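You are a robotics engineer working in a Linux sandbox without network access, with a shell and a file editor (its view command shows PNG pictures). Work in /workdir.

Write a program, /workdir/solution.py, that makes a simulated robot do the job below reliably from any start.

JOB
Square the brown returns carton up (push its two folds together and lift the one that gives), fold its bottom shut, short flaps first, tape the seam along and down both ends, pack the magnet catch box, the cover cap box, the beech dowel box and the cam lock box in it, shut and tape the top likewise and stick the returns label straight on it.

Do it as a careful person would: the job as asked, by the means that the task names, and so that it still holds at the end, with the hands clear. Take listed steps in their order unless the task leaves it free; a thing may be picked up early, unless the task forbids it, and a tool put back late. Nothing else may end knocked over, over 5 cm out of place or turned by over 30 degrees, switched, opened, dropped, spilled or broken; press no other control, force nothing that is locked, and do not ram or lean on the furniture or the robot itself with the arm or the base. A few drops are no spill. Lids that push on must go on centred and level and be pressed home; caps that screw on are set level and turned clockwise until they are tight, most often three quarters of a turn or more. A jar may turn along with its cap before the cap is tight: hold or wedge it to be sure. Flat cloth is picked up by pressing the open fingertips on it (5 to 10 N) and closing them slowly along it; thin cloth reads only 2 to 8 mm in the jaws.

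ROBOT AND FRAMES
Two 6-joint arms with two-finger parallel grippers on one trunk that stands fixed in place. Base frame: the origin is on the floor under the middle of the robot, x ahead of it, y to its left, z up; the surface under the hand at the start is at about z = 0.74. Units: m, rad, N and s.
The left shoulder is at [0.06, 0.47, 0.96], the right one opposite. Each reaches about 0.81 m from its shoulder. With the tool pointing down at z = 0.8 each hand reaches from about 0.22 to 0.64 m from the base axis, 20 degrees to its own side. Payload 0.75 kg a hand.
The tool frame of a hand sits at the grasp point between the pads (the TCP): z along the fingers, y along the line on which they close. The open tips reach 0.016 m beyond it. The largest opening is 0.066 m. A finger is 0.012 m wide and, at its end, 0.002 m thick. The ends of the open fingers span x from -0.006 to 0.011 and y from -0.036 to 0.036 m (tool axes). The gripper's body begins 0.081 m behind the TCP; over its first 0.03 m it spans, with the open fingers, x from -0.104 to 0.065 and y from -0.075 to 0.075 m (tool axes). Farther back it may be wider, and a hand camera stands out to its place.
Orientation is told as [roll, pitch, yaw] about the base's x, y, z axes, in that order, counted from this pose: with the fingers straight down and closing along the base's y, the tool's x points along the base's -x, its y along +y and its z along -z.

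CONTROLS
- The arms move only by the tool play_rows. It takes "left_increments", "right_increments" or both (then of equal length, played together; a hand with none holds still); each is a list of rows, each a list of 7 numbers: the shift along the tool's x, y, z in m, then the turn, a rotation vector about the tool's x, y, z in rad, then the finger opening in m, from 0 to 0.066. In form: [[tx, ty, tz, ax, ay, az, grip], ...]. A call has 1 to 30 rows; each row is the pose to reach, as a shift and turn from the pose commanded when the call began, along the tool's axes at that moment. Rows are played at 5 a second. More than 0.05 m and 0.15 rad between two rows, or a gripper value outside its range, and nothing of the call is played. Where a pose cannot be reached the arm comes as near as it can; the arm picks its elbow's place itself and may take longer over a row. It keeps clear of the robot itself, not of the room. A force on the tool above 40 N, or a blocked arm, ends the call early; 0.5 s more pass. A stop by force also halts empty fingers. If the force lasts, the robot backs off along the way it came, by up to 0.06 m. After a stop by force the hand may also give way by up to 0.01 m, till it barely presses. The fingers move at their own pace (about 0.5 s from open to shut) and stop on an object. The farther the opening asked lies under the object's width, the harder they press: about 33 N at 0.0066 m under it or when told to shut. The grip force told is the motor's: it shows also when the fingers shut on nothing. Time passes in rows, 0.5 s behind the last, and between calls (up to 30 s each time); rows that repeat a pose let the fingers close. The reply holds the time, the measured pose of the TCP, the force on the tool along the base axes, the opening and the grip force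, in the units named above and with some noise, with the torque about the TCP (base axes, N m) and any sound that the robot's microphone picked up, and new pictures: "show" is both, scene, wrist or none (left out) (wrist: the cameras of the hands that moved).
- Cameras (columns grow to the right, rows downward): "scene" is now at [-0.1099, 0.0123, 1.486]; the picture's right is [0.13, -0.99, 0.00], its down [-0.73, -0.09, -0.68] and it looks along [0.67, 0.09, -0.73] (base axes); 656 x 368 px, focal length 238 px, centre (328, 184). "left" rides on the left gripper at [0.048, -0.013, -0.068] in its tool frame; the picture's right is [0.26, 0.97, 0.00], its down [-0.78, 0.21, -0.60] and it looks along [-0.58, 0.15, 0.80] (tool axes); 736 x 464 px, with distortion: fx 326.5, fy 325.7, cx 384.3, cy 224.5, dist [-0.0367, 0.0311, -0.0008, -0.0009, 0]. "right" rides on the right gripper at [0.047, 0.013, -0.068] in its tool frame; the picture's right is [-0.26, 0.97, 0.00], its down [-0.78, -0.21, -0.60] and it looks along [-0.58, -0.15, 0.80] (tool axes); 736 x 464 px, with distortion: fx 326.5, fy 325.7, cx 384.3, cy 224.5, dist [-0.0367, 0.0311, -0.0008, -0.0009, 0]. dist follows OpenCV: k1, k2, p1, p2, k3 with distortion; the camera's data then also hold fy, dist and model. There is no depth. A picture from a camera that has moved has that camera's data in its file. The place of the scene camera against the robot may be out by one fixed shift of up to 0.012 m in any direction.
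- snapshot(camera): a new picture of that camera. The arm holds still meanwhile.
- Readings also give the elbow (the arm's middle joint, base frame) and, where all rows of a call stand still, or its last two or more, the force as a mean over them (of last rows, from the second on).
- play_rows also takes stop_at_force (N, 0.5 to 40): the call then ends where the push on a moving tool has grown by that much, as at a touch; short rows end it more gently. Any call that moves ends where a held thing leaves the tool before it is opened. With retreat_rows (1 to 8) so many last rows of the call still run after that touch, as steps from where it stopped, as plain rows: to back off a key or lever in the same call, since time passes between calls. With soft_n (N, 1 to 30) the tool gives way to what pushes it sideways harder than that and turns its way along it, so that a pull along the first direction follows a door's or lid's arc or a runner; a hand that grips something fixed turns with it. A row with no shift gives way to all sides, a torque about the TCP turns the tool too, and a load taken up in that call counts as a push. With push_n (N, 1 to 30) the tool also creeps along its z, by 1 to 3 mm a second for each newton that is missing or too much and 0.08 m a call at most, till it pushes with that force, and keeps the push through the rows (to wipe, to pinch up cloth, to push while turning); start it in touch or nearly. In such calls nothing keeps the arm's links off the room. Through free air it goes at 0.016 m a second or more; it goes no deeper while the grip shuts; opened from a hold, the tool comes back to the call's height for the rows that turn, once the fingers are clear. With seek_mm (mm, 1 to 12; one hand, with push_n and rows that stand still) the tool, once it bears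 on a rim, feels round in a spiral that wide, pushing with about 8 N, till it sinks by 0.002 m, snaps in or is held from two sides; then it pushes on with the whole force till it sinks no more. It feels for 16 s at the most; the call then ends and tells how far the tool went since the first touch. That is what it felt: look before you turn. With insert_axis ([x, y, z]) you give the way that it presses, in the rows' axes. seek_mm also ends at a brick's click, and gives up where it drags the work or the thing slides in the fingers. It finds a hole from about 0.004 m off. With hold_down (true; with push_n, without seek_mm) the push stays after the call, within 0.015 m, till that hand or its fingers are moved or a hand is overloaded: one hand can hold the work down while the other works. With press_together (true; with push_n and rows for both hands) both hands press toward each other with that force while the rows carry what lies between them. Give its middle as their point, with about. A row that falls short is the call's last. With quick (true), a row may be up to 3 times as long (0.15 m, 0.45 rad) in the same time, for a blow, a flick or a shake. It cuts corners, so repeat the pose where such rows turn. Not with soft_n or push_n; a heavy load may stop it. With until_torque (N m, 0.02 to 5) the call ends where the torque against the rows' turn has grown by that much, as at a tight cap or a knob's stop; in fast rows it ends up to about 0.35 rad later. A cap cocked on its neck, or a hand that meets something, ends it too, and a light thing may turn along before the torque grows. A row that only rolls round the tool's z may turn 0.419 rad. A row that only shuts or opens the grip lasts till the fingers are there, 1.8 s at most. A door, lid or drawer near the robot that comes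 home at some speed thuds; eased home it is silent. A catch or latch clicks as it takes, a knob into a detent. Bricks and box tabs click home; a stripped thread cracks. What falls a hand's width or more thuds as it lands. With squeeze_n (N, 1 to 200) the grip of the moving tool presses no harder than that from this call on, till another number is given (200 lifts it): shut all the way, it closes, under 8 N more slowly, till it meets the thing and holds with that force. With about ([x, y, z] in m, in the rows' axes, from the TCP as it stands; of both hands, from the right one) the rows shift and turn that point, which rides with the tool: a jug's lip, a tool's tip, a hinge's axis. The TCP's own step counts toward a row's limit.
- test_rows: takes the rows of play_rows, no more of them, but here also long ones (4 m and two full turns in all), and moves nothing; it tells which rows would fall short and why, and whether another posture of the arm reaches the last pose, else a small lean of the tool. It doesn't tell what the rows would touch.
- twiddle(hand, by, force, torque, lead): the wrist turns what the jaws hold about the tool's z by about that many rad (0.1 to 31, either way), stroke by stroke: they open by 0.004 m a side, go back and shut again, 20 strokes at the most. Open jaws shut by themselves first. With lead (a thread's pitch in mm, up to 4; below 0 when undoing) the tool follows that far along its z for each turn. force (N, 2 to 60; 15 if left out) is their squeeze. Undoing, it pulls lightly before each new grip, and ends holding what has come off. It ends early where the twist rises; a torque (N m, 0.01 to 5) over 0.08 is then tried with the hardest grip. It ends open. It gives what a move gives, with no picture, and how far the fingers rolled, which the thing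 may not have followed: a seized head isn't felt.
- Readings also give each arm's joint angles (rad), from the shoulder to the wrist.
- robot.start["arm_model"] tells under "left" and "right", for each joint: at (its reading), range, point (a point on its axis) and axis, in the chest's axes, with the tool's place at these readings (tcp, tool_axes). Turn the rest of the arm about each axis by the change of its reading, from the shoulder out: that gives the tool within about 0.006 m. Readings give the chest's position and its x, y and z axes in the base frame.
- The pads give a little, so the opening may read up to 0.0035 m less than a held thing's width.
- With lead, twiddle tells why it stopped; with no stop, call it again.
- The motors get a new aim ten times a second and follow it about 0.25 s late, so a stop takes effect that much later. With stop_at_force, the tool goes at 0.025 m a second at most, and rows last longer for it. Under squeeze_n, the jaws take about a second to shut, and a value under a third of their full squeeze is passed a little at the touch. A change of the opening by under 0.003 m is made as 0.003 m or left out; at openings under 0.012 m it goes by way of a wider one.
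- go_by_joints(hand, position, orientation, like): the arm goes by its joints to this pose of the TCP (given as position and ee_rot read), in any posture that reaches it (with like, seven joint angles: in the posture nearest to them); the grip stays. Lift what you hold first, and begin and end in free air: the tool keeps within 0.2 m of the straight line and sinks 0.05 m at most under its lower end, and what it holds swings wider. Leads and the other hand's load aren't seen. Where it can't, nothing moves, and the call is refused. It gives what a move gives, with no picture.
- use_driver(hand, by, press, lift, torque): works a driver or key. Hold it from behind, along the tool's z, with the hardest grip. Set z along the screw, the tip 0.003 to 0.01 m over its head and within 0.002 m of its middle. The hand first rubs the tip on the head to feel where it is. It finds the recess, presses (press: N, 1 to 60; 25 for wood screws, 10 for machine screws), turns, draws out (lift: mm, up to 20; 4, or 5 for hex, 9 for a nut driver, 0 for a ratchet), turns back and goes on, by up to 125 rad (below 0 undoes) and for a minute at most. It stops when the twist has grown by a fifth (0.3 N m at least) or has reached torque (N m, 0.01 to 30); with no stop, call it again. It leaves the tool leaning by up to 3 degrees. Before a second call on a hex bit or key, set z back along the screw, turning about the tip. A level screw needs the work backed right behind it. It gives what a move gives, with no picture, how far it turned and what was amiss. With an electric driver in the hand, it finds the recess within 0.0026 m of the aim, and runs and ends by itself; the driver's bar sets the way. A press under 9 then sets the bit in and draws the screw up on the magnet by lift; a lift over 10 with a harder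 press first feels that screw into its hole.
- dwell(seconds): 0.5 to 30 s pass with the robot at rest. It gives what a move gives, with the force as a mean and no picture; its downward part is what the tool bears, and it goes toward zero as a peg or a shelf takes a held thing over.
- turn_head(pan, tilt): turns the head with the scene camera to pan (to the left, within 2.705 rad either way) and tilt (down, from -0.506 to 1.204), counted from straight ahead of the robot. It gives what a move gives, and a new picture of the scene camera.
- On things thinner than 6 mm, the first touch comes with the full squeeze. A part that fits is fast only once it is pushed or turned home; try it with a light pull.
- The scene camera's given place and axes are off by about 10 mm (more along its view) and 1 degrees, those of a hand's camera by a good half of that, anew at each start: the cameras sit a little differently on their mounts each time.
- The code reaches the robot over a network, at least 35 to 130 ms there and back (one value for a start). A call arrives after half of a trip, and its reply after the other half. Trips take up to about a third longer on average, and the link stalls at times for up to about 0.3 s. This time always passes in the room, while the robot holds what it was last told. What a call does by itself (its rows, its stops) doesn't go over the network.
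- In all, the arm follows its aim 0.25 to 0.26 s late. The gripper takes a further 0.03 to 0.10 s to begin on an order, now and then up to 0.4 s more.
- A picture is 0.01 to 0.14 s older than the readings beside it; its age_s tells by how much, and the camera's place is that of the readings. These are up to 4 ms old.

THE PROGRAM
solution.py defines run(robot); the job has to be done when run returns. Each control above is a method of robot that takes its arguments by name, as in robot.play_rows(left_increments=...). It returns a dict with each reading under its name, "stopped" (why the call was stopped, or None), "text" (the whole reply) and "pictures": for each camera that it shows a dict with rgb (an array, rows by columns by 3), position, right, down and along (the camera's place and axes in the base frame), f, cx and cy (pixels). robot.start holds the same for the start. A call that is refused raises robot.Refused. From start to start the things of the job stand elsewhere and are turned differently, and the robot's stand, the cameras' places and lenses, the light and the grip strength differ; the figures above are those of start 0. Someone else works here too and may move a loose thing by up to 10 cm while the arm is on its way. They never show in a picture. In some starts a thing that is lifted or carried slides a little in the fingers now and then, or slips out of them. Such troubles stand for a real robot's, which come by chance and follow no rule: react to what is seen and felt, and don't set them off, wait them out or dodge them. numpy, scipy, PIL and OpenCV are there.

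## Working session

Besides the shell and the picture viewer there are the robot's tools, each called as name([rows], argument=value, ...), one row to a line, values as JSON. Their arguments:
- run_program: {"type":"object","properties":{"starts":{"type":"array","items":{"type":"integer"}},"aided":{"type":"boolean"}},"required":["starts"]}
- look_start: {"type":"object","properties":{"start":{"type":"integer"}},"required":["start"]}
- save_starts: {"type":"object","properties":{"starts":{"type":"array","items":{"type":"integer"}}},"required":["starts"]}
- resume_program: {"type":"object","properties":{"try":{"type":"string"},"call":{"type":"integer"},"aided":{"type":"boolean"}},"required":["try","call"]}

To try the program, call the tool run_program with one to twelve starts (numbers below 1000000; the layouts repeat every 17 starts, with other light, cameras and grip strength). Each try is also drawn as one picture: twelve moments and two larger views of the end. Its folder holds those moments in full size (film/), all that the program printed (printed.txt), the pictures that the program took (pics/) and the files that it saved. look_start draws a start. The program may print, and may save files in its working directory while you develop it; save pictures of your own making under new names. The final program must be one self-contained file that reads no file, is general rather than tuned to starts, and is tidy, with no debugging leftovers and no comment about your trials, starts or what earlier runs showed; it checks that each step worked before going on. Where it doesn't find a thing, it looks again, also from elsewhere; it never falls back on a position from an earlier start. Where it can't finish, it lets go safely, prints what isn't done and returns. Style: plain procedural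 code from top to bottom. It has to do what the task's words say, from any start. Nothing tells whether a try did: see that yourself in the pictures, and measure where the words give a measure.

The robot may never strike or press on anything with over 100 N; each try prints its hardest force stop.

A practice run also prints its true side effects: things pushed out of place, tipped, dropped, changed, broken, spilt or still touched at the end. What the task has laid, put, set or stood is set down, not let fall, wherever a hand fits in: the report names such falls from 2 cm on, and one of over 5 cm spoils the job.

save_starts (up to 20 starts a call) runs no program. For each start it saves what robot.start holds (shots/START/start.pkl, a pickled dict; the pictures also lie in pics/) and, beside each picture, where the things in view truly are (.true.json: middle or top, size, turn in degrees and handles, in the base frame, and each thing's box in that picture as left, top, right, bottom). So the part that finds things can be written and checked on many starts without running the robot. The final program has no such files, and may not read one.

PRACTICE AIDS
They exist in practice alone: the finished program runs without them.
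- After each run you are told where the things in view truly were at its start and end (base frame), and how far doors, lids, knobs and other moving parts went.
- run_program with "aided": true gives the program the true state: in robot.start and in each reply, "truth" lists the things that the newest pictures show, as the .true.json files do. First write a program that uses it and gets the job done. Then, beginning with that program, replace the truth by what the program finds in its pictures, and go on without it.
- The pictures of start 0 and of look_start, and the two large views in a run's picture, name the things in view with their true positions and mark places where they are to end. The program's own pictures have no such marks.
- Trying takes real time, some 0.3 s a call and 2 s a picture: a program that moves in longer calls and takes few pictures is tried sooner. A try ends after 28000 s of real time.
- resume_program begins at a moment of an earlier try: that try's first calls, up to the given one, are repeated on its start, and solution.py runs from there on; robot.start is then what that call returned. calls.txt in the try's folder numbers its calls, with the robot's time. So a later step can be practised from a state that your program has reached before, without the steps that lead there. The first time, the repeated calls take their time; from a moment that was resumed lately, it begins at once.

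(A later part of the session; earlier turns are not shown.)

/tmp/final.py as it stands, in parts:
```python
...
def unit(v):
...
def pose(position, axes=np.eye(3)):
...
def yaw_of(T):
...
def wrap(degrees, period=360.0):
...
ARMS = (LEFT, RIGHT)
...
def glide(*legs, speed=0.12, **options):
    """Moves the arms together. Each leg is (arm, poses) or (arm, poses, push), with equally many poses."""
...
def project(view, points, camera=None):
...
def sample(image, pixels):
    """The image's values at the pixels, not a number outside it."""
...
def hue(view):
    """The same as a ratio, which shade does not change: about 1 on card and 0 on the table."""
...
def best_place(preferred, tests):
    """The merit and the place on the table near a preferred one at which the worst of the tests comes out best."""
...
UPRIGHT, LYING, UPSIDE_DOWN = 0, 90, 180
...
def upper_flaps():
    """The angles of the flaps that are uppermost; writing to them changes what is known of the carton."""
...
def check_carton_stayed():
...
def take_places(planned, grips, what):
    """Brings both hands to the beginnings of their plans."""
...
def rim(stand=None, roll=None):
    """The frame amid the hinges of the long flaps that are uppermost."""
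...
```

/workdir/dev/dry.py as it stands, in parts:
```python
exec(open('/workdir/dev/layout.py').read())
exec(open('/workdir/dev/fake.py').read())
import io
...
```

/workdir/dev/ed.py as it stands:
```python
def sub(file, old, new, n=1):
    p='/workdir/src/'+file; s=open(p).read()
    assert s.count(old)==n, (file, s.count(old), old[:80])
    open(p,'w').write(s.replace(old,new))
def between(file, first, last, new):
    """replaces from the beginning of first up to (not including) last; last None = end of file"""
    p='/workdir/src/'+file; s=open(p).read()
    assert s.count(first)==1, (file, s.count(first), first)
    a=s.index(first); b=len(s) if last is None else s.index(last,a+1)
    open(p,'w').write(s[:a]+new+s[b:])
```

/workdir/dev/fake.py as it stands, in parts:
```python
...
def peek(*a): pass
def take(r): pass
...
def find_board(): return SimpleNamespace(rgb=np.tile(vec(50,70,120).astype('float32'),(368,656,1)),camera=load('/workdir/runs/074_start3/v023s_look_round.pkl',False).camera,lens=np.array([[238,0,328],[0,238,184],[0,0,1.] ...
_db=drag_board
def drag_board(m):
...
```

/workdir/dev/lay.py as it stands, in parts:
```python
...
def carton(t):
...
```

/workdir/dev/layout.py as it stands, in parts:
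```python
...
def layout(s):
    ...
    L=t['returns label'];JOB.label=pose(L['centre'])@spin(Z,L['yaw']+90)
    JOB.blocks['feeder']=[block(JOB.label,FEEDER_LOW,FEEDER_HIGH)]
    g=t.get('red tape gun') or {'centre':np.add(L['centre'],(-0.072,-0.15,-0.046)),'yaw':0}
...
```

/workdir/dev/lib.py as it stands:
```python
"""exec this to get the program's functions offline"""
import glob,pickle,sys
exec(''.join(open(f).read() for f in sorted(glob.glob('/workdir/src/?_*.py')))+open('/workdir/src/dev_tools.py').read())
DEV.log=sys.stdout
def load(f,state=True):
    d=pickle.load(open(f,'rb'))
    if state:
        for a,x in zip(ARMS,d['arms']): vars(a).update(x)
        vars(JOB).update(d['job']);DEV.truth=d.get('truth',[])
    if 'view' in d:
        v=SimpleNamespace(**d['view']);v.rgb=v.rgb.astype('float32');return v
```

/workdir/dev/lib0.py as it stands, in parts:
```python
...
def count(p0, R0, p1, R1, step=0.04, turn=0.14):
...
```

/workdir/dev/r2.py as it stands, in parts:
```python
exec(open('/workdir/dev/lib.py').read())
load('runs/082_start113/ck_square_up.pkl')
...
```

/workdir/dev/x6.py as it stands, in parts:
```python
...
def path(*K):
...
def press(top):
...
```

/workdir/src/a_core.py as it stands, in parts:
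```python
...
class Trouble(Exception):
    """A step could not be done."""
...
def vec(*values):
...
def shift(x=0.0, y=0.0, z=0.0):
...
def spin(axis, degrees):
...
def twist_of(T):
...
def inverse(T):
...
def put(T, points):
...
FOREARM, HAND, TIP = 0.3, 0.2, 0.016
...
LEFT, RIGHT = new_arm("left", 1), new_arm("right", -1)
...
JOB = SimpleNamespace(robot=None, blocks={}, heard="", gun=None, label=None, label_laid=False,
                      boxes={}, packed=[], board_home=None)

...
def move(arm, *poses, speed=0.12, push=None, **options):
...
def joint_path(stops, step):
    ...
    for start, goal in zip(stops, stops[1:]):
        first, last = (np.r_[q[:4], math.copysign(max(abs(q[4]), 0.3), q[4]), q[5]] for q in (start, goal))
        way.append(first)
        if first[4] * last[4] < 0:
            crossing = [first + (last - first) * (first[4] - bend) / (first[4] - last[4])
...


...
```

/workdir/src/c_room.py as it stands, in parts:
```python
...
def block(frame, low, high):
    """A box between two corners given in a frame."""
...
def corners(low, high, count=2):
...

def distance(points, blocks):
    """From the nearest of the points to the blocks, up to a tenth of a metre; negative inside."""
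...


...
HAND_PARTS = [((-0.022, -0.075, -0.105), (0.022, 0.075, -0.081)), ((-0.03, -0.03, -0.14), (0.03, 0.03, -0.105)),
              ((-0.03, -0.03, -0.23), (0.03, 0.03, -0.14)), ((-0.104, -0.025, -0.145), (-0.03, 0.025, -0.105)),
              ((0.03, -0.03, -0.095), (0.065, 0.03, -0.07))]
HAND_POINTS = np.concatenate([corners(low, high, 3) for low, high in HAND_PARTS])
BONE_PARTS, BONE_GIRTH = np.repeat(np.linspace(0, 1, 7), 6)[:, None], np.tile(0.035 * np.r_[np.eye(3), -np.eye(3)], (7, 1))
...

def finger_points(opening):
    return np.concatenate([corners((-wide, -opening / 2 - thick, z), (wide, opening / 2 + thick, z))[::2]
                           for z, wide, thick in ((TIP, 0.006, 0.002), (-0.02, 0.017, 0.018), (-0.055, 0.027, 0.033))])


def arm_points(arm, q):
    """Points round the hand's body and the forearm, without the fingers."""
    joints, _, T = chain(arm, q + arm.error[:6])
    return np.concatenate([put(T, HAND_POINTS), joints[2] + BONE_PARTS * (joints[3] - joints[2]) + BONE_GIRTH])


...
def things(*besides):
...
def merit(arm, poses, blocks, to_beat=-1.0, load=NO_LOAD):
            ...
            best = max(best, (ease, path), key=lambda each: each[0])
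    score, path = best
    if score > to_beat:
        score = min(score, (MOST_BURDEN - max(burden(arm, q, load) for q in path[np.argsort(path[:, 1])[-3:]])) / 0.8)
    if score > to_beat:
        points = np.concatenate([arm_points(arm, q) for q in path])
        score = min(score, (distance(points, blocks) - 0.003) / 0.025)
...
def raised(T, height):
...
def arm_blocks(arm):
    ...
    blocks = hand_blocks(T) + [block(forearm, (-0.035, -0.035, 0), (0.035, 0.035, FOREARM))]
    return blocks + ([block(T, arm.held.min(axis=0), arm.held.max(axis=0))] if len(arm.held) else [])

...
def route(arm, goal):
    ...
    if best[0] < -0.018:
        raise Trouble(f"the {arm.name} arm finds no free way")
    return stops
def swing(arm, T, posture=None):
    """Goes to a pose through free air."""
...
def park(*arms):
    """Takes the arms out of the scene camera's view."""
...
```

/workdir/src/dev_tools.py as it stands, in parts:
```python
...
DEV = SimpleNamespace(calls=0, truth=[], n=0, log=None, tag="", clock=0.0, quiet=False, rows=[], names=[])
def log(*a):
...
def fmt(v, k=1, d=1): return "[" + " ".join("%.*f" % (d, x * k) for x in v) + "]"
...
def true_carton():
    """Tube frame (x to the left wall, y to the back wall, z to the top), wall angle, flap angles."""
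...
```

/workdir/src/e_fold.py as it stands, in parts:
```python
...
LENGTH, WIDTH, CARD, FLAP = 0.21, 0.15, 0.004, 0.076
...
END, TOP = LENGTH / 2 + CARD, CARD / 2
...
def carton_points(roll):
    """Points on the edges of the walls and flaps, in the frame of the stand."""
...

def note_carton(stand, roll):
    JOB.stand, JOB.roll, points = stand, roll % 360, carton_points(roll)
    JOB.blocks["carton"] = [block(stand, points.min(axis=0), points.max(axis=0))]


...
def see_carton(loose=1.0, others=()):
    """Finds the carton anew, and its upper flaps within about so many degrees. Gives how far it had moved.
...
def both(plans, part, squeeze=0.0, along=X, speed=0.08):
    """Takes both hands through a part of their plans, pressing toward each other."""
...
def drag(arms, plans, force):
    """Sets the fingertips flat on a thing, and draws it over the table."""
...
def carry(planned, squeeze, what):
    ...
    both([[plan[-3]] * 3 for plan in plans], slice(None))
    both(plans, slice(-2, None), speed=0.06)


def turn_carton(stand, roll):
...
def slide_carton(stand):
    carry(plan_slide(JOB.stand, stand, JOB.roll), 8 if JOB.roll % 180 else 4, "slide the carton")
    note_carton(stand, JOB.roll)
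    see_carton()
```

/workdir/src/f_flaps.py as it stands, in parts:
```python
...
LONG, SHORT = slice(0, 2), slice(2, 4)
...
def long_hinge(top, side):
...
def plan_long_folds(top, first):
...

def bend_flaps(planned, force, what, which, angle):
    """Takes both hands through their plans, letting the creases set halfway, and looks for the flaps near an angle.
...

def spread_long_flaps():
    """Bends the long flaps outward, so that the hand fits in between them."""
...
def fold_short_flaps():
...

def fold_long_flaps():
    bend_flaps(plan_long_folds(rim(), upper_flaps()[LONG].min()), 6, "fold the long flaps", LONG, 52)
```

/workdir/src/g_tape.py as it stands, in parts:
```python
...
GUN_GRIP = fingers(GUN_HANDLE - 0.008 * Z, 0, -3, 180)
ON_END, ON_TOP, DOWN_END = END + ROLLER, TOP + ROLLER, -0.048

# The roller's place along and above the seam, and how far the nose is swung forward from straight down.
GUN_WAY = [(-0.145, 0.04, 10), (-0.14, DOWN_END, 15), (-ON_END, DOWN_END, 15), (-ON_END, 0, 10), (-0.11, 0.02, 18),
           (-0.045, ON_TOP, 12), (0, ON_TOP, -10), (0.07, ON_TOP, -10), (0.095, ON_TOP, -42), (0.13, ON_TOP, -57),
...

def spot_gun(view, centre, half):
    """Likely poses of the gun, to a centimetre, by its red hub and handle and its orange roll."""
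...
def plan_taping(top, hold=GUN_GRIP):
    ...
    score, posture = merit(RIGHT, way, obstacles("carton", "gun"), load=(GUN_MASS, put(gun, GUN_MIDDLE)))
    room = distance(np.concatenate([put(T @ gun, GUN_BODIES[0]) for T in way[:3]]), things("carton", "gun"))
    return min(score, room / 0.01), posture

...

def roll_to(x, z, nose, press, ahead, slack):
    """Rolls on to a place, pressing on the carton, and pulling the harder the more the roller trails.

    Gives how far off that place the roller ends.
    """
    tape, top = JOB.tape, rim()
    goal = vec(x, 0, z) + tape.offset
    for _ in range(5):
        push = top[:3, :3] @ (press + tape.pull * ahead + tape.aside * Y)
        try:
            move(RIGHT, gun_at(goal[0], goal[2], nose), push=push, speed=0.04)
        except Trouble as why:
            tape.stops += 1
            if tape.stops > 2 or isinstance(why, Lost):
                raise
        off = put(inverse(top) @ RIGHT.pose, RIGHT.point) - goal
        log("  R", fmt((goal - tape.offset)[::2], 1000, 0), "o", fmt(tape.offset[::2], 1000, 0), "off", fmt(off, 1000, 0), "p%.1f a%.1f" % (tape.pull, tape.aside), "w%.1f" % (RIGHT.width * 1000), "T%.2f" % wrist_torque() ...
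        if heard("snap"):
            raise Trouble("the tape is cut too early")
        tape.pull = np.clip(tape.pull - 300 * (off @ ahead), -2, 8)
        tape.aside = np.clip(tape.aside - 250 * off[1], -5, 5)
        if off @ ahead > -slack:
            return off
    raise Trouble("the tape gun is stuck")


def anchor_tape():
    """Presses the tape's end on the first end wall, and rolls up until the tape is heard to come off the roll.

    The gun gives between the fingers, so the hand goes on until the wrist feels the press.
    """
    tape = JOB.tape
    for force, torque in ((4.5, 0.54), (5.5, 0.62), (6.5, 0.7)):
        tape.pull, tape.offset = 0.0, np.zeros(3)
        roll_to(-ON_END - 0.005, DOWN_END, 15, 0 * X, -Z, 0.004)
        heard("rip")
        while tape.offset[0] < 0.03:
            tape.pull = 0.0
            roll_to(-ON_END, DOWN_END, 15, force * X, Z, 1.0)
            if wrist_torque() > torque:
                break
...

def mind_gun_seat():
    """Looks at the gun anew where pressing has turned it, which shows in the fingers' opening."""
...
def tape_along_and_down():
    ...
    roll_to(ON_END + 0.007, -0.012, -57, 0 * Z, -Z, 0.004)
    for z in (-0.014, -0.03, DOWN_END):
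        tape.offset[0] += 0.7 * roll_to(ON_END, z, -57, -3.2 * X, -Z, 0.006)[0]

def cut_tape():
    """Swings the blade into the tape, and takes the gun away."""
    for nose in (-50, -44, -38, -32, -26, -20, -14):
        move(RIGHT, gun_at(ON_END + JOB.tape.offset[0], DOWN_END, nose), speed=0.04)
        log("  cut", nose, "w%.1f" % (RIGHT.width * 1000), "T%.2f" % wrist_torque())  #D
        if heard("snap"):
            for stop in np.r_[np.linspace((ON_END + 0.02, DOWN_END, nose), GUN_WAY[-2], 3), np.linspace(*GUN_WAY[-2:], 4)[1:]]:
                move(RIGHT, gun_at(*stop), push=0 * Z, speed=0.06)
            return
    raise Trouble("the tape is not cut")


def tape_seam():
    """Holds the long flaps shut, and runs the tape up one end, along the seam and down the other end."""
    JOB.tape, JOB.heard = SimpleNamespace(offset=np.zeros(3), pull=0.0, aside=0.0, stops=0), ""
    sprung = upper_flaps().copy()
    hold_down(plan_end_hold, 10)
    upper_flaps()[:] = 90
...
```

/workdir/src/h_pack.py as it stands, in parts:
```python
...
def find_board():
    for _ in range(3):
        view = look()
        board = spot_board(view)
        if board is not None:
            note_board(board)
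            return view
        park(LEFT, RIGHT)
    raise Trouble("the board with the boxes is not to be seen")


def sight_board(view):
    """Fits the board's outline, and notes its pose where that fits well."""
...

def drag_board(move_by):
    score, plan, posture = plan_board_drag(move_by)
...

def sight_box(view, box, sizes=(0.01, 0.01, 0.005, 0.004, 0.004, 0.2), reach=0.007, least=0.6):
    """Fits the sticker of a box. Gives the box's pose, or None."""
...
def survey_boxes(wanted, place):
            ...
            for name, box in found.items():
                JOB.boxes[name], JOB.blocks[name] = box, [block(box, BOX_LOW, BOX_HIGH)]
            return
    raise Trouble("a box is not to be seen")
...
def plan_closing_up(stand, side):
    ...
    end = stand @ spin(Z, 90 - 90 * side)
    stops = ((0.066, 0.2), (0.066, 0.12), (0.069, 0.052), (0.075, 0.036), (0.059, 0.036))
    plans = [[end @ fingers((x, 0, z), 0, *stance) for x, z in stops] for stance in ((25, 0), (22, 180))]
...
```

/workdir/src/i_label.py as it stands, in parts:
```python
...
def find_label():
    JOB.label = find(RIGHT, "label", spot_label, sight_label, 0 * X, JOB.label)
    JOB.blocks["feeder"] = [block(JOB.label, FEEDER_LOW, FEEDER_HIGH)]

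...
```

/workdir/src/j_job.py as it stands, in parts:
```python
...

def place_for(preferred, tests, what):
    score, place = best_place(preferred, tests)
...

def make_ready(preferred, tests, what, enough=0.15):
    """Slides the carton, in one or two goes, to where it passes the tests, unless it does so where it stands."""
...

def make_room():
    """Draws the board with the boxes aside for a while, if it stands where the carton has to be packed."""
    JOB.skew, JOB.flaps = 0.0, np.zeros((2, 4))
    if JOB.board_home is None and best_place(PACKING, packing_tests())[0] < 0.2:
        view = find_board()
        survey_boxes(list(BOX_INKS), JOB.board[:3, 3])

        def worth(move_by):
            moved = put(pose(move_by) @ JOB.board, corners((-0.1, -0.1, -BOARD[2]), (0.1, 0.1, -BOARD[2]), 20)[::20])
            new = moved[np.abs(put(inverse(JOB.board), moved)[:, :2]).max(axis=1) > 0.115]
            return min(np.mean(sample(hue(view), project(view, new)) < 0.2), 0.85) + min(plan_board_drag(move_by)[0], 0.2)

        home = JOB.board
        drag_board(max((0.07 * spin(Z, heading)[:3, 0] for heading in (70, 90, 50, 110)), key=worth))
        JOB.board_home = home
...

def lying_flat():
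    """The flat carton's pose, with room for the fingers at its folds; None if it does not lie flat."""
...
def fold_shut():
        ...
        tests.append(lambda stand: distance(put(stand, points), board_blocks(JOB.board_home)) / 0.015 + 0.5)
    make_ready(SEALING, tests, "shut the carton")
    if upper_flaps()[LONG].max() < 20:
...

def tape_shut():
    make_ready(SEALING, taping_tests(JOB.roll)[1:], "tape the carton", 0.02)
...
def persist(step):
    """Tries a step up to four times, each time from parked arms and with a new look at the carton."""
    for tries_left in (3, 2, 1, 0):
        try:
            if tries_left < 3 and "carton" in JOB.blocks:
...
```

```bash
cd /workdir; cp -r src src_bak_082; python3 - <<'EOF'
exec(open('/workdir/dev/ed.py').read())
# ---- core
sub('a_core.py','''        first, last = (np.r_[q[:4], math.copysign(max(abs(q[4]), 0.3), q[4]), q[5]] for q in (start, goal))
        way.append(first)
''','''        bent = 0.3 * (np.abs(goal - start)[3:].max() > 0.01)
        first, last = (np.r_[q[:4], math.copysign(max(abs(q[4]), bent), q[4]), q[5]] for q in (start, goal))
        way.append(first)
''')
sub('a_core.py','boxes={}, packed=[], board_home=None)','boxes={}, packed=[], board_home=None, dead_ends=[])')
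# ---- room
sub('c_room.py','''def distance(points, blocks):''','''def skin(low, high, spacing=0.03):
    """Points on the faces of a box, no farther apart than the spacing."""
    points = np.stack(np.meshgrid(*(np.linspace(a, b, 1 + math.ceil((b - a) / spacing - 0.01)) for a, b in zip(low, high))), -1)
    return points[np.any((points == low) | (points == high), axis=-1)]


def bounds(frame, points):
    return block(frame, points.min(axis=0), points.max(axis=0))


def distance(points, blocks):''')
sub('c_room.py','HAND_POINTS = np.concatenate([corners(low, high, 3) for low, high in HAND_PARTS])','HAND_POINTS = np.concatenate([skin(*part) for part in HAND_PARTS])')
between('c_room.py','def finger_points(opening):','def arm_points','''def finger_points(opening):
    """Points round the fingers, which grow wider and thicker toward the hand."""
    levels = ((TIP, 0.006, 0.002), (-0.002, 0.012, 0.01), (-0.02, 0.017, 0.018), (-0.038, 0.022, 0.026),
              (-0.055, 0.027, 0.033), (-0.07, 0.027, 0.033))
    return np.array([(x, side * (opening / 2 + y), z) for z, wide, thick in levels for side in (1, -1)
                     for x, y in ((-wide, 0), (-wide, thick), (0, thick), (wide, thick), (wide, 0))])


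''')
sub('c_room.py','''    score, path = best
    if score > to_beat:
''','''    score, path = best
    if score > to_beat and any(other is arm and np.abs(path[0] - q).max() < 0.1 for other, q in JOB.dead_ends):
        score = -math.inf
    if score > to_beat:
''')
sub('c_room.py','''        raise Trouble(f"the {arm.name} arm finds no free way")''','''        JOB.dead_ends.append((arm, goal))
        raise Trouble(f"the {arm.name} arm finds no free way")''')
sub('c_room.py','[block(T, arm.held.min(axis=0), arm.held.max(axis=0))]','[bounds(T, arm.held)]')
# ---- carton
sub('e_fold.py','''    JOB.stand, JOB.roll, points = stand, roll % 360, carton_points(roll)
    JOB.blocks["carton"] = [block(stand, points.min(axis=0), points.max(axis=0))]
''','''    """Notes where the carton stands, with a block for its body and one for what sticks out on either side."""
    JOB.stand, JOB.roll, points = stand, roll % 360, carton_points(roll)
    side = np.sign(points[:, 1]) * (np.abs(points[:, 1]) > WIDTH / 2 + 0.014)
    JOB.blocks["carton"] = [bounds(stand, points[side == each]) for each in set(side)]
''')
sub('e_fold.py','''    both(plans, slice(-2, None), speed=0.06)

''','''    both(plans, slice(-2, None), speed=0.06)

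''')
sub('e_fold.py','''    note_carton(stand, roll)
    see_carton(others=[(before, JOB.skew)])''','''    note_carton(stand, roll)
    park(LEFT, RIGHT)
    see_carton(others=[(before, JOB.skew)])''')
sub('e_fold.py','''    note_carton(stand, JOB.roll)
    see_carton()''','''    note_carton(stand, JOB.roll)
    park(LEFT, RIGHT)
    see_carton()''')
# ---- label as obstacle
sub('i_label.py','[block(JOB.label, FEEDER_LOW, FEEDER_HIGH)]','[block(JOB.label, FEEDER_LOW, FEEDER_HIGH), block(JOB.label, (*-LABEL, -0.01), (*LABEL, 0))]')
# ---- tape
sub('g_tape.py','ON_END, ON_TOP, DOWN_END = END + ROLLER, TOP + ROLLER, -0.048','GUN_NOSE = skin((-0.06, -0.012, -0.029), (0.012, 0.04, 0.029), 0.02)\nON_END, ON_TOP, TAPE_START, TAPE_STOP = END + ROLLER, TOP + ROLLER, -0.048, -0.056')
between('g_tape.py','GUN_WAY = [','def spot_gun','''GUN_WAY = [(-0.145, 0.04, 10), (-0.14, TAPE_START, 15), (-ON_END, TAPE_START, 15), (-ON_END, 0, 10), (-0.11, 0.02, 18),
           (-0.045, ON_TOP, 12), (0, ON_TOP, -10), (0.07, ON_TOP, -10), (0.095, ON_TOP, -42), (0.13, ON_TOP, -57),
           (ON_END, TAPE_STOP, -57), (ON_END, TAPE_STOP, -30), (0.143, -0.035, -28), (0.143, 0.04, -15)]


''')
sub('g_tape.py','''    room = distance(np.concatenate([put(T @ gun, GUN_BODIES[0]) for T in way[:3]]), things("carton", "gun"))
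    return min(score, room / 0.01), posture''','''    rooms = [distance(np.concatenate([put(T @ gun, part) for T in way[:3] + way[-4:]]), things("carton", "gun"))
             for part in (GUN_BODIES[0], GUN_NOSE)]
    return min(score, rooms[0] / 0.01, (rooms[1] - 0.004) / 0.02), posture''')
between('g_tape.py','def roll_to(','def mind_gun_seat','''def roll_to(x, z, nose, press, ahead, slack):
    """Rolls on to a place, pressing on the carton, and pulling the harder the more the roller trails.

    Gives how far off that place the roller ends.
    """
    tape, top = JOB.tape, rim()
    goal = vec(x, 0, z) + tape.offset
    for _ in range(5):
        push = top[:3, :3] @ (press + tape.pull * ahead + tape.aside * Y)
        try:
            move(RIGHT, gun_at(goal[0], goal[2], nose), push=push, speed=0.04)
        except Trouble as why:
            tape.stops += 1
            if tape.stops > 2 or isinstance(why, Lost):
                raise
        off = put(inverse(top) @ RIGHT.pose, RIGHT.point) - goal
        log("  R", fmt((goal - tape.offset)[::2], 1000, 0), "o", fmt(tape.offset[::2], 1000, 0), "off", fmt(off, 1000, 0), "p%.1f a%.1f" % (tape.pull, tape.aside), "w%.1f" % (RIGHT.width * 1000), "T%.2f" % wrist_torque(), JOB.heard.count("rip"))  #D
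        if tape.anchored and heard("snap"):
            raise Trouble("the tape is cut too early")
        tape.pull = np.clip(tape.pull - 300 * (off @ ahead), -2, 8)
        tape.aside = np.clip(tape.aside - 250 * off[1], -5, 5)
        if off @ ahead > -slack:
            return off
    raise Trouble("the tape gun is stuck")


def tape_runs():
    """Whether the tape has been heard to come off the roll, and not to part since."""
    return "rip" in JOB.heard.rpartition("snap")[2]


def anchor_tape():
    """Presses the tape's end on the first end wall, and rolls up until the tape is heard to come off the roll.

    The gun gives between the fingers, so the hand goes on, farther at each try, until the wrist feels the press.
    """
    tape = JOB.tape
    for force, torque, farthest in ((4.5, 0.5, 0.01), (5.5, 0.56, 0.02), (6.5, 0.64, 0.03), (6.5, 0.7, 0.03)):
        tape.pull, tape.offset = 0.0, np.zeros(3)
        roll_to(-ON_END - 0.005, TAPE_START, 15, 0 * X, -Z, 0.004)
        JOB.heard = ""
        for tape.offset[0] in np.arange(0, farthest + 0.001, 0.005):
            tape.pull = 0.0
            roll_to(-ON_END, TAPE_START, 15, force * X, Z, 1.0)
            if tape_runs() or wrist_torque() > torque:
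                break
        tape.pull = 1.0
        roll_to(-ON_END, -0.036, 14, force * X, Z, 0.008)
        JOB.heard = "rip" * tape_runs()
        tape.offset[0] *= 0.85
        roll_to(-ON_END, -0.018, 14, force * X, Z, 0.008)
        if tape_runs() and "snap" not in JOB.heard:
            tape.anchored = True
            return
        tape.offset[0] = 0.0
        roll_to(-ON_END - 0.005, -0.018, 15, 0 * X, Z, 1.0)
        mind_gun_seat()
    raise Trouble("the tape does not stick to the carton")


''')
sub('g_tape.py','for z in (-0.014, -0.03, DOWN_END):','for z in (-0.014, -0.028, -0.042, TAPE_STOP):')
between('g_tape.py','def cut_tape():','def tape_seam','''def cut_tape():
    """Swings the blade into the tape, rocks it and draws it sideways if need be, and takes the gun away."""
    x = ON_END + JOB.tape.offset[0]
    roller = rim() @ shift(x, 0, TAPE_STOP)
    strokes = [(nose, np.eye(4)) for nose in (-50, -44, -38, -32, -26)]
    strokes += [(-26, spin(Z, turn)) for turn in (6, -6)] + [(-26, shift(0, -0.01 * k, 0.006 * k)) for k in (1, 2, 3)]
    for nose, stroke in strokes:
        move(RIGHT, roller @ stroke @ inverse(roller) @ gun_at(x, TAPE_STOP, nose), speed=0.04)
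        log("  cut", nose, fmt(twist_of(stroke)[[1, 5]], 1000, 0), "w%.1f" % (RIGHT.width * 1000), "T%.2f" % wrist_torque())  #D
        if heard("snap"):
            for stop in np.r_[np.linspace((ON_END + 0.02, TAPE_STOP, nose), GUN_WAY[-2], 3), np.linspace(*GUN_WAY[-2:], 4)[1:]]:
                move(RIGHT, gun_at(*stop), push=0 * Z, speed=0.06)
            return
    raise Trouble("the tape is not cut")


''')
sub('g_tape.py','pull=0.0, aside=0.0, stops=0), ""','pull=0.0, aside=0.0, stops=0, anchored=False), ""')
# ---- board
between('h_pack.py','def drag_board(move_by):','def sight_box','''def drag_board(goal):
    """Draws the board to a place, again where the fingers have slipped on it."""
    for _ in range(4):
        move_by = (goal - JOB.board)[:3, 3]
        score, plan, posture = plan_board_drag(move_by)
        log("   board drag", fmt(move_by, 1000, 0), round(score, 2))  #D
        if score <= 0:
            raise Trouble("the left arm finds no way to move the board")
        LEFT.grip, before = 0.05, JOB.board
        swing(LEFT, raised(plan[0], 0.02), posture)
        find_board()
        if apart(JOB.board, before) < 0.012:
            drag([LEFT], [plan], 15)
            find_board()
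        if len(JOB.packed) < len(BOX_INKS):
            survey_boxes([name for name in BOX_INKS if name not in JOB.packed], JOB.board[:3, 3])
            park(LEFT)
        if apart(JOB.board, goal) < 0.016:
            return
    raise Trouble("the board does not move as it should")


def imagine_board(moved):
    """Notes the board and the boxes on it as they would stand after a move."""
    note_board(moved @ JOB.board)
    for name in set(JOB.boxes) & set(JOB.blocks):
        note_box(name, moved @ JOB.boxes[name])


def note_box(name, box):
    JOB.boxes[name], JOB.blocks[name] = box, [block(box, BOX_LOW, BOX_HIGH)]


''')
sub('h_pack.py','''                JOB.boxes[name], JOB.blocks[name] = box, [block(box, BOX_LOW, BOX_HIGH)]
''','''                note_box(name, box)
''')
sub('h_pack.py','(0.075, 0.036), (0.059, 0.036))','(0.075, 0.036), (0.055, 0.036))')
EOF
grep -n "DOWN_END" src/*.py; sed -n '/^def spot_board/,/^def board_blocks/p' src/h_pack.py | head -3; grep -h "closing up" -A7 runs/082_start118/log.txt | cut -c1-100 | grep -v "^  v\|route" | head -14
```

```text
def spot_board(view):
    """The pose of the board under the boxes, or None."""
    blue = hue(view) < 0.2
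   closing up right 0.63
    519 l p[0.270 0.422 1.059] e[-0.1 2.0 -1.0] r[0.2 0.4 0.1] f[6 -1 3] w51.6 q[0.2 -0.7 2.2 0.0 1.
    521 r p[0.338 0.057 0.940] e[-0.7 -1.4 0.4] r[-0.3 -0.2 0.1] f[-6 -10 -1] w65.8 q[1.0 0.8 0.7 0.
    522 r p[0.336 0.060 0.792] e[-0.4 -0.5 0.1] r[-0.0 -0.3 0.2] f[2 3 2] w65.8 q[1.0 1.0 0.9 0.4 1.
    523 r p[0.340 0.057 0.784] e[-2.4 4.1 7.6] r[0.4 -0.0 0.2] f[7 13 -1] w65.8 q[1.0 1.0 1.0 0.4 1.
    525 r p[0.339 0.057 0.936] e[0.1 -1.6 -3.9] r[-0.4 0.0 -0.2] f[-8 -12 -3] w65.8 q[1.0 0.8 0.7 0.
    526 r p[0.271 -0.422 1.059] e[0.8 -1.5 -0.8] r[-0.2 0.2 -0.1] f[5 1 4] w65.8 q[0.2 -0.7 2.2 0.0 
--
   closing up left 0.89
    529 l p[0.417 -0.048 0.941] e[0.1 0.3 1.4] r[-0.1 -0.0 0.1] f[-7 11 -1] w65.6 q[1.0 0.7 0.9 -0.0
    530 l p[0.418 -0.051 0.793] e[-0.5 -0.2 1.5] r[0.0 -0.2 -0.0] f[1 -1 3] w65.6 q[1.0 0.9 1.1 -0.0
    531 l p[0.412 -0.044 0.779] e[0.1 -1.5 2.8] r[-0.5 -0.2 0.2] f[7 -11 -2] w65.6 q[1.0 0.9 1.2 -0.
    533 l p[0.414 -0.048 0.938] e[-2.2 0.5 -2.1] r[0.2 0.1 -0.5] f[0 -2 -4] w65.6 q[1.0 0.7 0.9 -0.0
    534 l p[0.270 0.419 1.058] e[0.3 -0.9 -1.9] r[-0.1 0.4 -0.5] f[6 -2 4] w65.6 q[0.2 -0.7 2.2 0.0 
```

```bash
cd /workdir; grep -h "closing up" -A5 runs/082_start*/log.txt | grep -E " [lr] p\[.* 0\.7[78][0-9]\]" | awk '{print $2,$6,$7,$8}' | tr '\n' ';'; python3 - <<'EOF'
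exec(open('/workdir/dev/lib.py').read())
for s in (118,104,106,108,109,111,117):
  fs=sorted(glob.glob('runs/082_start%d/v*s_fold_shut2*'%s))
  for f in (fs[0],fs[-4] if s==118 else None):
    if f is None: continue
    v=load(f); K,phi,fl=true_carton()
    print(f[9:22],[fmt(put(inverse(K),t['centre'])[:2],1000,0)+'%.0f'%wrap(t['yaw']-yaw_of(K)-90,180) for t in DEV.truth if t['name'].endswith(' box')])
EOF
```

```text
r e[-4.1 3.2 4.4];l e[0.0 0.4 2.7];r e[-1.6 2.3 3.6];l e[1.3 -0.7 3.8];l e[-0.4 -0.5 3.3];r e[-0.6 2.1 7.0];l e[0.2 -2.8 2.1];r e[-2.9 5.0 6.2];r e[3.1 -1.4 2.3];r e[-0.9 2.1 2.5];l e[0.2 -1.6 3.3];r e[-2.4 4.1 7.6];l e[0.1 -1.5 2.8];start118/v135 ['[-24 -37]2', '[28 -37]2', '[-23 39]-0', '[27 39]-0']
start118/v140 ['[-25 -37]1', '[26 -37]1', '[-36 36]6', '[20 36]3']
start104/v147 ['[-25 -38]-0', '[27 -37]-1', '[-24 38]-0', '[26 38]1']
start106/v121 ['[-24 -38]2', '[26 -36]2', '[-25 39]1', '[24 39]1']
start108/v121 ['[-21 -37]2', '[29 -37]2', '[-21 38]1', '[29 39]1']
start109/v121 ['[-27 -38]1', '[24 -36]1', '[-27 39]-0', '[24 39]-0']
start111/v128 ['[-27 -38]-0', '[26 -37]2', '[-24 36]3', '[28 38]-0']
start117/v123 ['[-27 -37]-1', '[25 -36]-1', '[-29 39]0', '[20 38]0']
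```

```bash
cd /workdir; python3 - <<'EOF'
exec(open('/workdir/dev/ed.py').read())
sub('h_pack.py','(0.075, 0.036), (0.055, 0.036))','(0.075, 0.036), (0.059, 0.036))')
between('f_flaps.py','def bend_flaps','def spread_long_flaps','''def bend_flaps(planned, force, what, which, angle, turns=((0, 1),)):
    """Takes the hands through their plans, letting the creases set halfway, and looks for the flaps near an angle.

    The hands go step by step, since the carton slides away from one that gets ahead. Gives how far the fingertips got.
    """
    plans = take_places(planned, (0.0, 0.0), what)
    check_carton_stayed()
    both(plans, slice(1, 2), speed=0.04)
    for hands in turns:
        for k in range(2, len(plans[0]) - 5):
            glide(*((ARMS[n], [plans[n][k]], force * unit((plans[n][k] - plans[n][k - 1])[:3, 3])) for n in hands), speed=0.04)
    tips = [put(arm.pose, TIP * Z) for arm in ARMS]
    peek("bent")  #D
    take(JOB.robot.dwell(seconds=5))
    both(plans, slice(-5, None), speed=0.06)
    upper_flaps()[which] = angle
    note_carton(JOB.stand, JOB.roll)
    park(LEFT, RIGHT)
    see_carton(12)
    return tips


''')
between('f_flaps.py','def fold_long_flaps',None,'''def fold_long_flaps():
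    """A long flap that is down already is held down first, which keeps the short flaps out of the other one's way."""
    flap_of = (1, 0) if JOB.roll == UPSIDE_DOWN else (0, 1)
    before = upper_flaps()[list(flap_of)]
    turns = [(0, 1)] if before.max() < 20 else np.argsort(-before)[:, None]
    tips = bend_flaps(plan_long_folds(rim(), min(before.min(), 0)), 6, "fold the long flaps", LONG, 52, turns)
    for arm, tip, flap in zip(ARMS, tips, flap_of):
        outward, _, up = put(inverse(long_hinge(rim(), -arm.side)), tip)
        log("   reached %.0f" % math.degrees(math.atan2(-outward, up)))  #D
        if math.degrees(math.atan2(-outward, up)) < 55:
            upper_flaps()[flap] = -5
            note_carton(JOB.stand, JOB.roll)
''')
between('j_job.py','def place_for','def make_ready','''def way_aside():
    """The best move for the board: away from the carton's place and onto free table."""
    def worth(move_by):
        moved = put(pose(move_by) @ JOB.board, corners((-0.1, -0.1, -BOARD[2]), (0.1, 0.1, -BOARD[2]), 20)[::20])
        new = moved[np.abs(put(inverse(JOB.board), moved)[:, :2]).max(axis=1) > 0.115]
        return min(np.mean(sample(hue(view), project(view, new)) < 0.2), 0.85) + min(plan_board_drag(move_by)[0], 0.2)

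    view = find_board()
    return pose(max((0.07 * spin(Z, heading)[:3, 0] for heading in (70, 90, 50, 110)), key=worth))


def place_for(preferred, tests, what):
    """The best place for the carton. The board is drawn aside for a while if that makes a poor place a good deal better."""
    score, place = best_place(preferred, tests)
    if score < 0.28 and JOB.board_home is None:
        aside = way_aside()
        imagine_board(aside)
        better = best_place(preferred, tests)[0]
        imagine_board(inverse(aside))
        log("   PLACE", what, "%.2f" % score, "aside %.2f" % better)  #D
        if better > max(score, 0) + 0.1:
            JOB.board_home = JOB.board
            drag_board(aside @ JOB.board)
            score, place = best_place(preferred, tests)
    log("   PLACE", what, "%.2f" % score, "" if place is None else "(%.3f %.3f %.0f)" % (*place[:2, 3], yaw_of(place)))  #D
    if place is None:
        raise Trouble(f"there is no room to {what}")
    return place


''')
between('j_job.py','def make_room','def lying_flat','''def make_room():
    """Makes sure, while the table is still clear, that there will be a place to pack the carton."""
    JOB.skew, JOB.flaps = 0.0, np.zeros((2, 4))
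    place_for(PACKING, packing_tests(), "pack the carton")


def put_board_back():
    if JOB.board_home is not None:
        find_board()
        if apart(JOB.board, JOB.board_home) > 0.016:
            drag_board(JOB.board_home)


''')
between('j_job.py','''    make_ready(SEALING, tests, "shut the carton")''','def tape_shut','''    for _ in range(3):
        make_ready(SEALING, tests, "shut the carton")
        if upper_flaps()[LONG].max() < 20:
            fold_short_flaps()
        fold_long_flaps()
        if upper_flaps()[LONG].min() > 30:
            return
    raise Trouble("the long flaps do not fold down")


''')
sub('j_job.py','''    for tries_left in (3, 2, 1, 0):
''','''    JOB.dead_ends = []
    for tries_left in (3, 2, 1, 0):
''')
p='/workdir/dev/fake.py'; s=open(p).read()
a=s.index('_db=drag_board')
s=s[:a]+'''_dr=drag
def drag(arms,plans,force):
    _dr(arms,plans,force)
    if len(arms)==1: imagine_board(pose((plans[0][-2]-plans[0][1])[:3,3]))
def tape_runs(): return True
'''
open(p,'w').write(s)
p='/workdir/dev/layout.py'; s=open(p).read()
s=s.replace("[block(JOB.label,FEEDER_LOW,FEEDER_HIGH)]","[block(JOB.label,FEEDER_LOW,FEEDER_HIGH), block(JOB.label, (*-LABEL, -0.01), (*LABEL, 0))];JOB.dead_ends=[]")
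open(p,'w').write(s)
EOF
export OMP_NUM_THREADS=1; (python3 dev/dry.py 0 2 4 6 8 10 12 14 16 > dev/dryA.out 2>&1 &) ; (python3 dev/dry.py 5 11 1 3 7 9 13 15 > dev/dryB.out 2>&1 &); sleep 240; cat dev/dryA.out dev/dryB.out | tail -20
```

```text
0 ok t=983 cpu 32
2 ok t=972 cpu 27
4 ok t=1052 cpu 26
6 ok t=994 cpu 11
8 ok t=1029 cpu 44
10 ok t=1027 cpu 88
5 ok t=980 cpu 62
11 ok t=1005 cpu 80
1 ok t=988 cpu 34
3 ok t=997 cpu 38
```

```bash
cd /workdir; cat src/b_see.py
```

```text
# ---------------------------------------------------------------- pictures

def camera_pose(picture):
    left, _, right = np.linalg.svd(np.column_stack([picture["right"], picture["down"], picture["along"]]))
    return pose(picture["position"], left @ right)


def view_of(picture, camera):
    lens = np.array([[picture["f"], 0, picture["cx"]], [0, picture.get("fy", picture["f"]), picture["cy"]], [0, 0, 1.0]])
    return SimpleNamespace(rgb=np.asarray(picture["rgb"], np.float32), camera=camera, lens=lens,
                           distortion=np.array(picture.get("dist", np.zeros(5)), float))


def eye_in_tool(arm, error=None):
    return arm.mount @ nudge((arm.error if error is None else error)[9:])


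def look(arm=None):
    """A new picture of the arm's hand camera, or of the scene camera."""
    name = arm.name if arm else "scene"
    picture = JOB.robot.snapshot(camera=name)["pictures"][name]
    if arm is None:
        view = view_of(picture, camera_pose(picture) @ JOB.head_error)
    else:
        read = postures_as_read(arm, camera_pose(picture) @ inverse(arm.mount))
        view = view_of(picture, tool_at(arm, read) @ eye_in_tool(arm))
        view.q = read
    keep(view, name)  #D
    return view


def postures_as_read(arm, T):
    """The readings at which the motors tell pose T."""
    return posture_near(arm, pose(arm.error[6:9]) @ T, arm.q - arm.error[:6]) + arm.error[:6]


def project(view, points, camera=None):
    seen = put(inverse(view.camera if camera is None else camera), points)
    x, y = (seen[..., k] / np.maximum(seen[..., 2], 0.01) for k in (0, 1))
    k1, k2, p1, p2 = view.distortion[:4]
    r = np.minimum(x * x + y * y, 4.0)
    bulge = 1 + k1 * r + k2 * r * r
    flat = np.stack([x * bulge + 2 * p1 * x * y + p2 * (r + 2 * x * x), y * bulge + p1 * (r + 2 * y * y) + 2 * p2 * x * y], -1)
    return flat * np.diag(view.lens)[:2] + view.lens[:2, 2]


def sample(image, pixels):
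    """The image's values at the pixels, not a number outside it."""
    return map_coordinates(image, [pixels[..., 1], pixels[..., 0]], order=1, cval=np.nan)


def from_above(view, image, centre, half, height, step):
    """The image as seen from above on a level plane: rows run along x and columns along y. Also gives the places."""
    along = [centre[k] + np.arange(-half[k], half[k] + step / 2, step) for k in (0, 1)]
    places = np.stack([*np.meshgrid(*along, indexing="ij"), np.full((len(along[0]), len(along[1])), height)], -1)
    return sample(image, project(view, places)).astype(np.float32), places


def aiming(arm, eye, target, heading):
    """The tool's pose at which its camera looks from the eye at the target, with the picture's top toward a heading."""
    along = unit(np.subtract(target, eye))
    right = unit(np.cross(along, spin(Z, heading)[:3, 0]))
    return pose(eye, np.column_stack([right, np.cross(along, right), along])) @ inverse(eye_in_tool(arm))


def warmth(view):
    """Red less blue: high on card, negative on the blue table, near zero on the grey robot."""
    smooth = cv2.GaussianBlur(view.rgb, (0, 0), 0.7)
    return smooth[..., 0] - smooth[..., 2]


def hue(view):
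    """The same as a ratio, which shade does not change: about 1 on card and 0 on the table."""
    smooth = cv2.GaussianBlur(view.rgb, (0, 0), 0.7)
    ratio = np.log((smooth[..., 0] + 12) / (smooth[..., 2] + 12))
    blue = ratio[(ratio < -0.12) & (smooth[..., 2] > 50)]
    return (ratio - (np.median(blue) if blue.size > 500 else -0.35)) / 0.95


def whiteness(view):
    return cv2.GaussianBlur(view.rgb, (0, 0), 0.7).min(axis=-1)


def outline(segments, spacing):
    """Points along the segments, and a point a little farther on for each."""
    points, ahead = [], []
    for start, end in np.asarray(segments, float):
        run = np.linspace(start, end, max(2, int(np.linalg.norm(end - start) / spacing)))
        points.append(run)
        ahead.append(run + 0.001 * unit(end - start))
    return np.concatenate(points), np.concatenate(ahead)


def normals_at(pixels, pixels_ahead):
    """Outward normals of an outline that runs anticlockwise as the camera sees it."""
    tangent = pixels_ahead - pixels
    tangent /= np.linalg.norm(tangent, axis=1, keepdims=True) + 1e-9
    return np.column_stack([-tangent[:, 1], tangent[:, 0]])


# ---------------------------------------------------------------- the flat carton, and calibration on it

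# The flat carton's frame lies under the middle of its lower long wall, with x along the folds and y to the left.
FLAT_MIDDLE = vec(0.0, -0.075, 0.012)
FLAT_EDGES = [((-0.1265, -0.050, 0.014), (-0.1265, -0.250, 0.014)), ((0.1265, -0.250, 0.014), (0.1265, -0.050, 0.014)),
              ((-0.1253, 0.100, 0.0077), (-0.1253, -0.040, 0.0126)), ((0.1253, -0.040, 0.0126), (0.1253, 0.100, 0.0077)),
              ((0.120, 0.1025, 0.0076), (0.055, 0.1025, 0.0076)), ((-0.055, 0.1025, 0.0076), (-0.120, 0.1025, 0.0076)),
              ((-0.120, -0.2524, 0.013), (-0.055, -0.2524, 0.013)), ((0.055, -0.2524, 0.013), (0.120, -0.2524, 0.013))]


def spot_flat_carton(view):
    """The flat carton's pose to a few millimetres, or None."""
    step = 0.004
    tone, places = from_above(view, hue(view), (0.44, -0.08), (0.34, 0.46), TABLE + 0.01, step)
    vote = np.nan_to_num((tone > 0.7) * 1.0 - (tone < 0.25)).astype(np.float32)
    grid = np.stack(np.meshgrid(*[np.arange(-60, 61) * step] * 2, indexing="ij"), -1)
    best = (0.0, None)
    for yaw in range(-60, 61, 2):
        beyond = np.max(np.abs(grid @ spin(Z, yaw)[:2, :2]) - (0.126, 0.178), axis=-1)
        inner, rim = (beyond < 0) & (beyond > -0.03), (beyond > 0) & (beyond < 0.012)
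        kernel = 0.3 * (beyond < 0) / np.sum(beyond < 0) + 0.3 * inner / inner.sum() - 0.4 * rim / rim.sum()
        score = cv2.filter2D(vote, -1, kernel.astype(np.float32), borderType=cv2.BORDER_CONSTANT)
        if score.max() > best[0]:
            x, y, _ = places[np.unravel_index(score.argmax(), score.shape)]
            best = (score.max(), on_table(x, y, yaw) @ shift(y=-FLAT_MIDDLE[1]))
    log("flat score", round(float(best[0]), 2))  #D
    return best[1] if best[0] > 0.6 else None


def card_edges(view, pixels, normals, reach, gap):
    """For each pixel the nearest way along its normal to where lit card ends and, within the gap, the table begins."""
    ways = np.arange(-reach - 3, reach + gap, 0.5)
    rays = pixels[:, None] + normals[:, None] * ways[:, None]
    warm, tone = sample(view.warmth, rays), sample(view.hue, rays)
    inside, count = 6, len(ways) - 6 - int(2 * gap)
    level = 0.45 * warm[:, :count]
    here, beyond = warm[:, inside:inside + count], warm[:, inside + 1:inside + 1 + count]
    table = np.lib.stride_tricks.sliding_window_view(tone < 0.25, int(2 * gap), axis=1).any(-1)[:, inside:inside + count]
    crossing = (here > level) & (beyond <= level) & (tone[:, :count] > 0.7) & (level > 12) & table
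    with np.errstate(divide="ignore", invalid="ignore"):
        found = np.where(crossing, ways[inside:inside + count] + 0.5 * (here - level) / (here - beyond), np.inf)
    return found[np.arange(len(found)), np.abs(found).argmin(axis=1)]


def sight_flat_carton(view, flat, reach):
    """Fits the flat carton's outline. Gives the camera's pose in the carton's frame and its weights, or None."""
    view.warmth, view.hue = warmth(view), hue(view)
    points, ahead = outline(FLAT_EDGES, 0.005)
    camera = inverse(flat) @ view.camera
    gap = max(4.0, 0.012 * view.lens[0, 0] / np.linalg.norm(camera[:3, 3] - FLAT_MIDDLE))
    for search in (reach, reach, reach / 2, reach / 4, 5, 3, 3):
        pixels = project(view, points, camera)
        normals = normals_at(pixels, project(view, ahead, camera))
        ways = card_edges(view, pixels, normals, search, gap)
        good = np.isfinite(ways)
        if good.sum() < 50:
            return None

        def misfit(twist):
            moved = project(view, points[good], camera @ nudge(twist)) - pixels[good]
            return np.sum(moved * normals[good], axis=1) - ways[good]

        change, weights = solve(misfit, np.repeat((0.03, 0.15), 3), search / 7)
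        left_over = np.median(np.abs(misfit(change)))
        camera = camera @ nudge(change)
    log("   sight", good.sum(), left_over.round(2))  #D
    if left_over > 0.5:
        return None
    spread = np.linalg.inv(weights) * 0.6 ** 2 + np.diag(np.repeat((0.0004, 0.0008), 3) ** 2)
    return camera, np.linalg.cholesky(np.linalg.inv(spread)).T


# Ahead, to the arm's own side, above the table, and the heading of the picture's top.
CALIBRATION_EYES = [(-0.10, 0.16, 0.30, 150), (0.04, 0.22, 0.27, 90), (0.10, 0.10, 0.30, 30), (-0.02, 0.04, 0.36, -20),
                    (-0.14, 0.00, 0.27, -100), (-0.08, 0.14, 0.36, -150), (-0.16, 0.02, 0.28, 170),
                    (0.00, 0.10, 0.28, 110), (-0.06, 0.26, 0.26, -60), (-0.12, 0.20, 0.33, 40)]
ERROR_SIZES = np.r_[np.radians([0.6, 0.3, 0.3, 1.5, 2.0, 1.5]), [0.003] * 3, [0.006] * 3, np.radians([0.5] * 3)]


def fit_errors(sights, head_sight, head, flat):
    """Sets both arms' errors and the scene camera's from the sights. Gives the carton's pose and each sight's misfit."""
    def unpack(x):
        return {"left": x[:15], "right": x[15:30]}, nudge(x[30:36]), flat @ shift(x[36], x[37]) @ nudge((0, 0, 0, 0, 0, x[38]))

    def misfits(x):
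        errors, head_error, carton = unpack(x)
        cameras = [tool_at(arm, q, errors[arm.name]) @ eye_in_tool(arm, errors[arm.name]) for arm, q, _ in sights]
        seen = [sight for _, _, sight in sights] + [head_sight]
        return np.array([weights @ twist_of(inverse(carton @ found) @ camera)
                         for camera, (found, weights) in zip(cameras + [head @ head_error], seen)])

    sizes = np.r_[ERROR_SIZES, ERROR_SIZES, [0.01] * 3, [0.015] * 3, 0.1, 0.1, 0.5]
    x = solve(lambda x: misfits(x).ravel(), sizes, 15.0, rounds=3)[0]
    errors, JOB.head_error, carton = unpack(x)
    for arm in ARMS:
        arm.error = errors[arm.name]
        arm.pose, arm.goal = tool_at(arm, arm.q), tool_at(arm, arm.aim)
    return carton, np.linalg.norm(misfits(x), axis=1)[:-1]


def find_flat_carton():
    """Looks with the scene camera. Gives the view, the carton's pose and the sight of it."""
    for _ in range(3):
        view = look()
        flat = spot_flat_carton(view)
        sight = None if flat is None else sight_flat_carton(view, flat, 8)
        if sight:
            return view, flat, sight
        JOB.robot.dwell(seconds=1.0)
    raise Trouble("the flat carton is not to be seen")


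def calibrate():
    """Finds the arms' and cameras' errors from views of the flat carton, and with them the carton's pose."""
    for _ in range(3):
        JOB.head_error = np.eye(4)
        before, flat, head_sight = find_flat_carton()
        middle, sights = put(flat, FLAT_MIDDLE), []
        for arm in ARMS:
            for ahead, aside, up, heading in CALIBRATION_EYES:
                eye = middle + vec(ahead, aside * arm.side, up)
                for _ in range(4):
                    room, posture = best_posture(arm, [aiming(arm, eye, middle, heading * arm.side)])
                    if room > 0.15:
                        swing(arm, tool_at(arm, posture), posture)
                        view = look(arm)
                        sight = sight_flat_carton(view, flat, 44)
                        sights += [(arm, view.q, sight)] if sight else []
                        break
                    eye[:2] += 0.05 * unit(arm.shoulder[:2] - eye[:2])
            park(arm)
        after = sight_flat_carton(look(), flat, 8)
        if not after or np.linalg.norm(put(inverse(after[0]), FLAT_MIDDLE) - put(inverse(head_sight[0]), FLAT_MIDDLE)) > 0.006:
            continue
        carton, misfit = fit_errors(sights, head_sight, before.camera, flat)
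        log("misfit", misfit.round(1))  #D
        sights = [sight for sight, size in zip(sights, misfit) if size < 8]
        if all(sum(sight[0] is arm for sight in sights) >= 5 for arm in ARMS):
            JOB.flat = fit_errors(sights, head_sight, before.camera, flat)[0] if len(sights) < len(misfit) else carton
            return
    raise Trouble("the cameras could not be calibrated on the flat carton")


def measure_table(view):
    """Notes how far ahead the table begins to show, and where the white instruction card stands on it."""
    def first_row(image, middle, share):
        rows, places = from_above(view, image.astype(np.float32), (middle, 0.0), (0.15, 0.35), TABLE, 0.005)
        return places[np.argmax(np.nan_to_num(rows).mean(axis=1) > share), 0, 0]

    light = whiteness(view)
    JOB.edge = first_row(hue(view) < 0.2, 0.35, 0.2)
    card = np.clip(first_row(light > 0.6 * np.percentile(light, 99), 0.8, 0.22) - 0.04, 0.67, 0.77)
    log("   edge", JOB.edge, "card", card)  #D
    JOB.blocks["card"] = [block(np.eye(4), (card, -0.35, 0.0), (1.1, 0.35, 1.05))]


def begin(robot):
    JOB.robot, JOB.head_error = robot, np.eye(4)
    take(robot.start)
    for arm in ARMS:
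        rest_where_it_is(arm)
        arm.mount = inverse(arm.pose) @ camera_pose(robot.start["pictures"][arm.name])
    take(robot.turn_head(pan=0.0, tilt=0.95))
    park(LEFT, RIGHT)
    measure_table(look())
```

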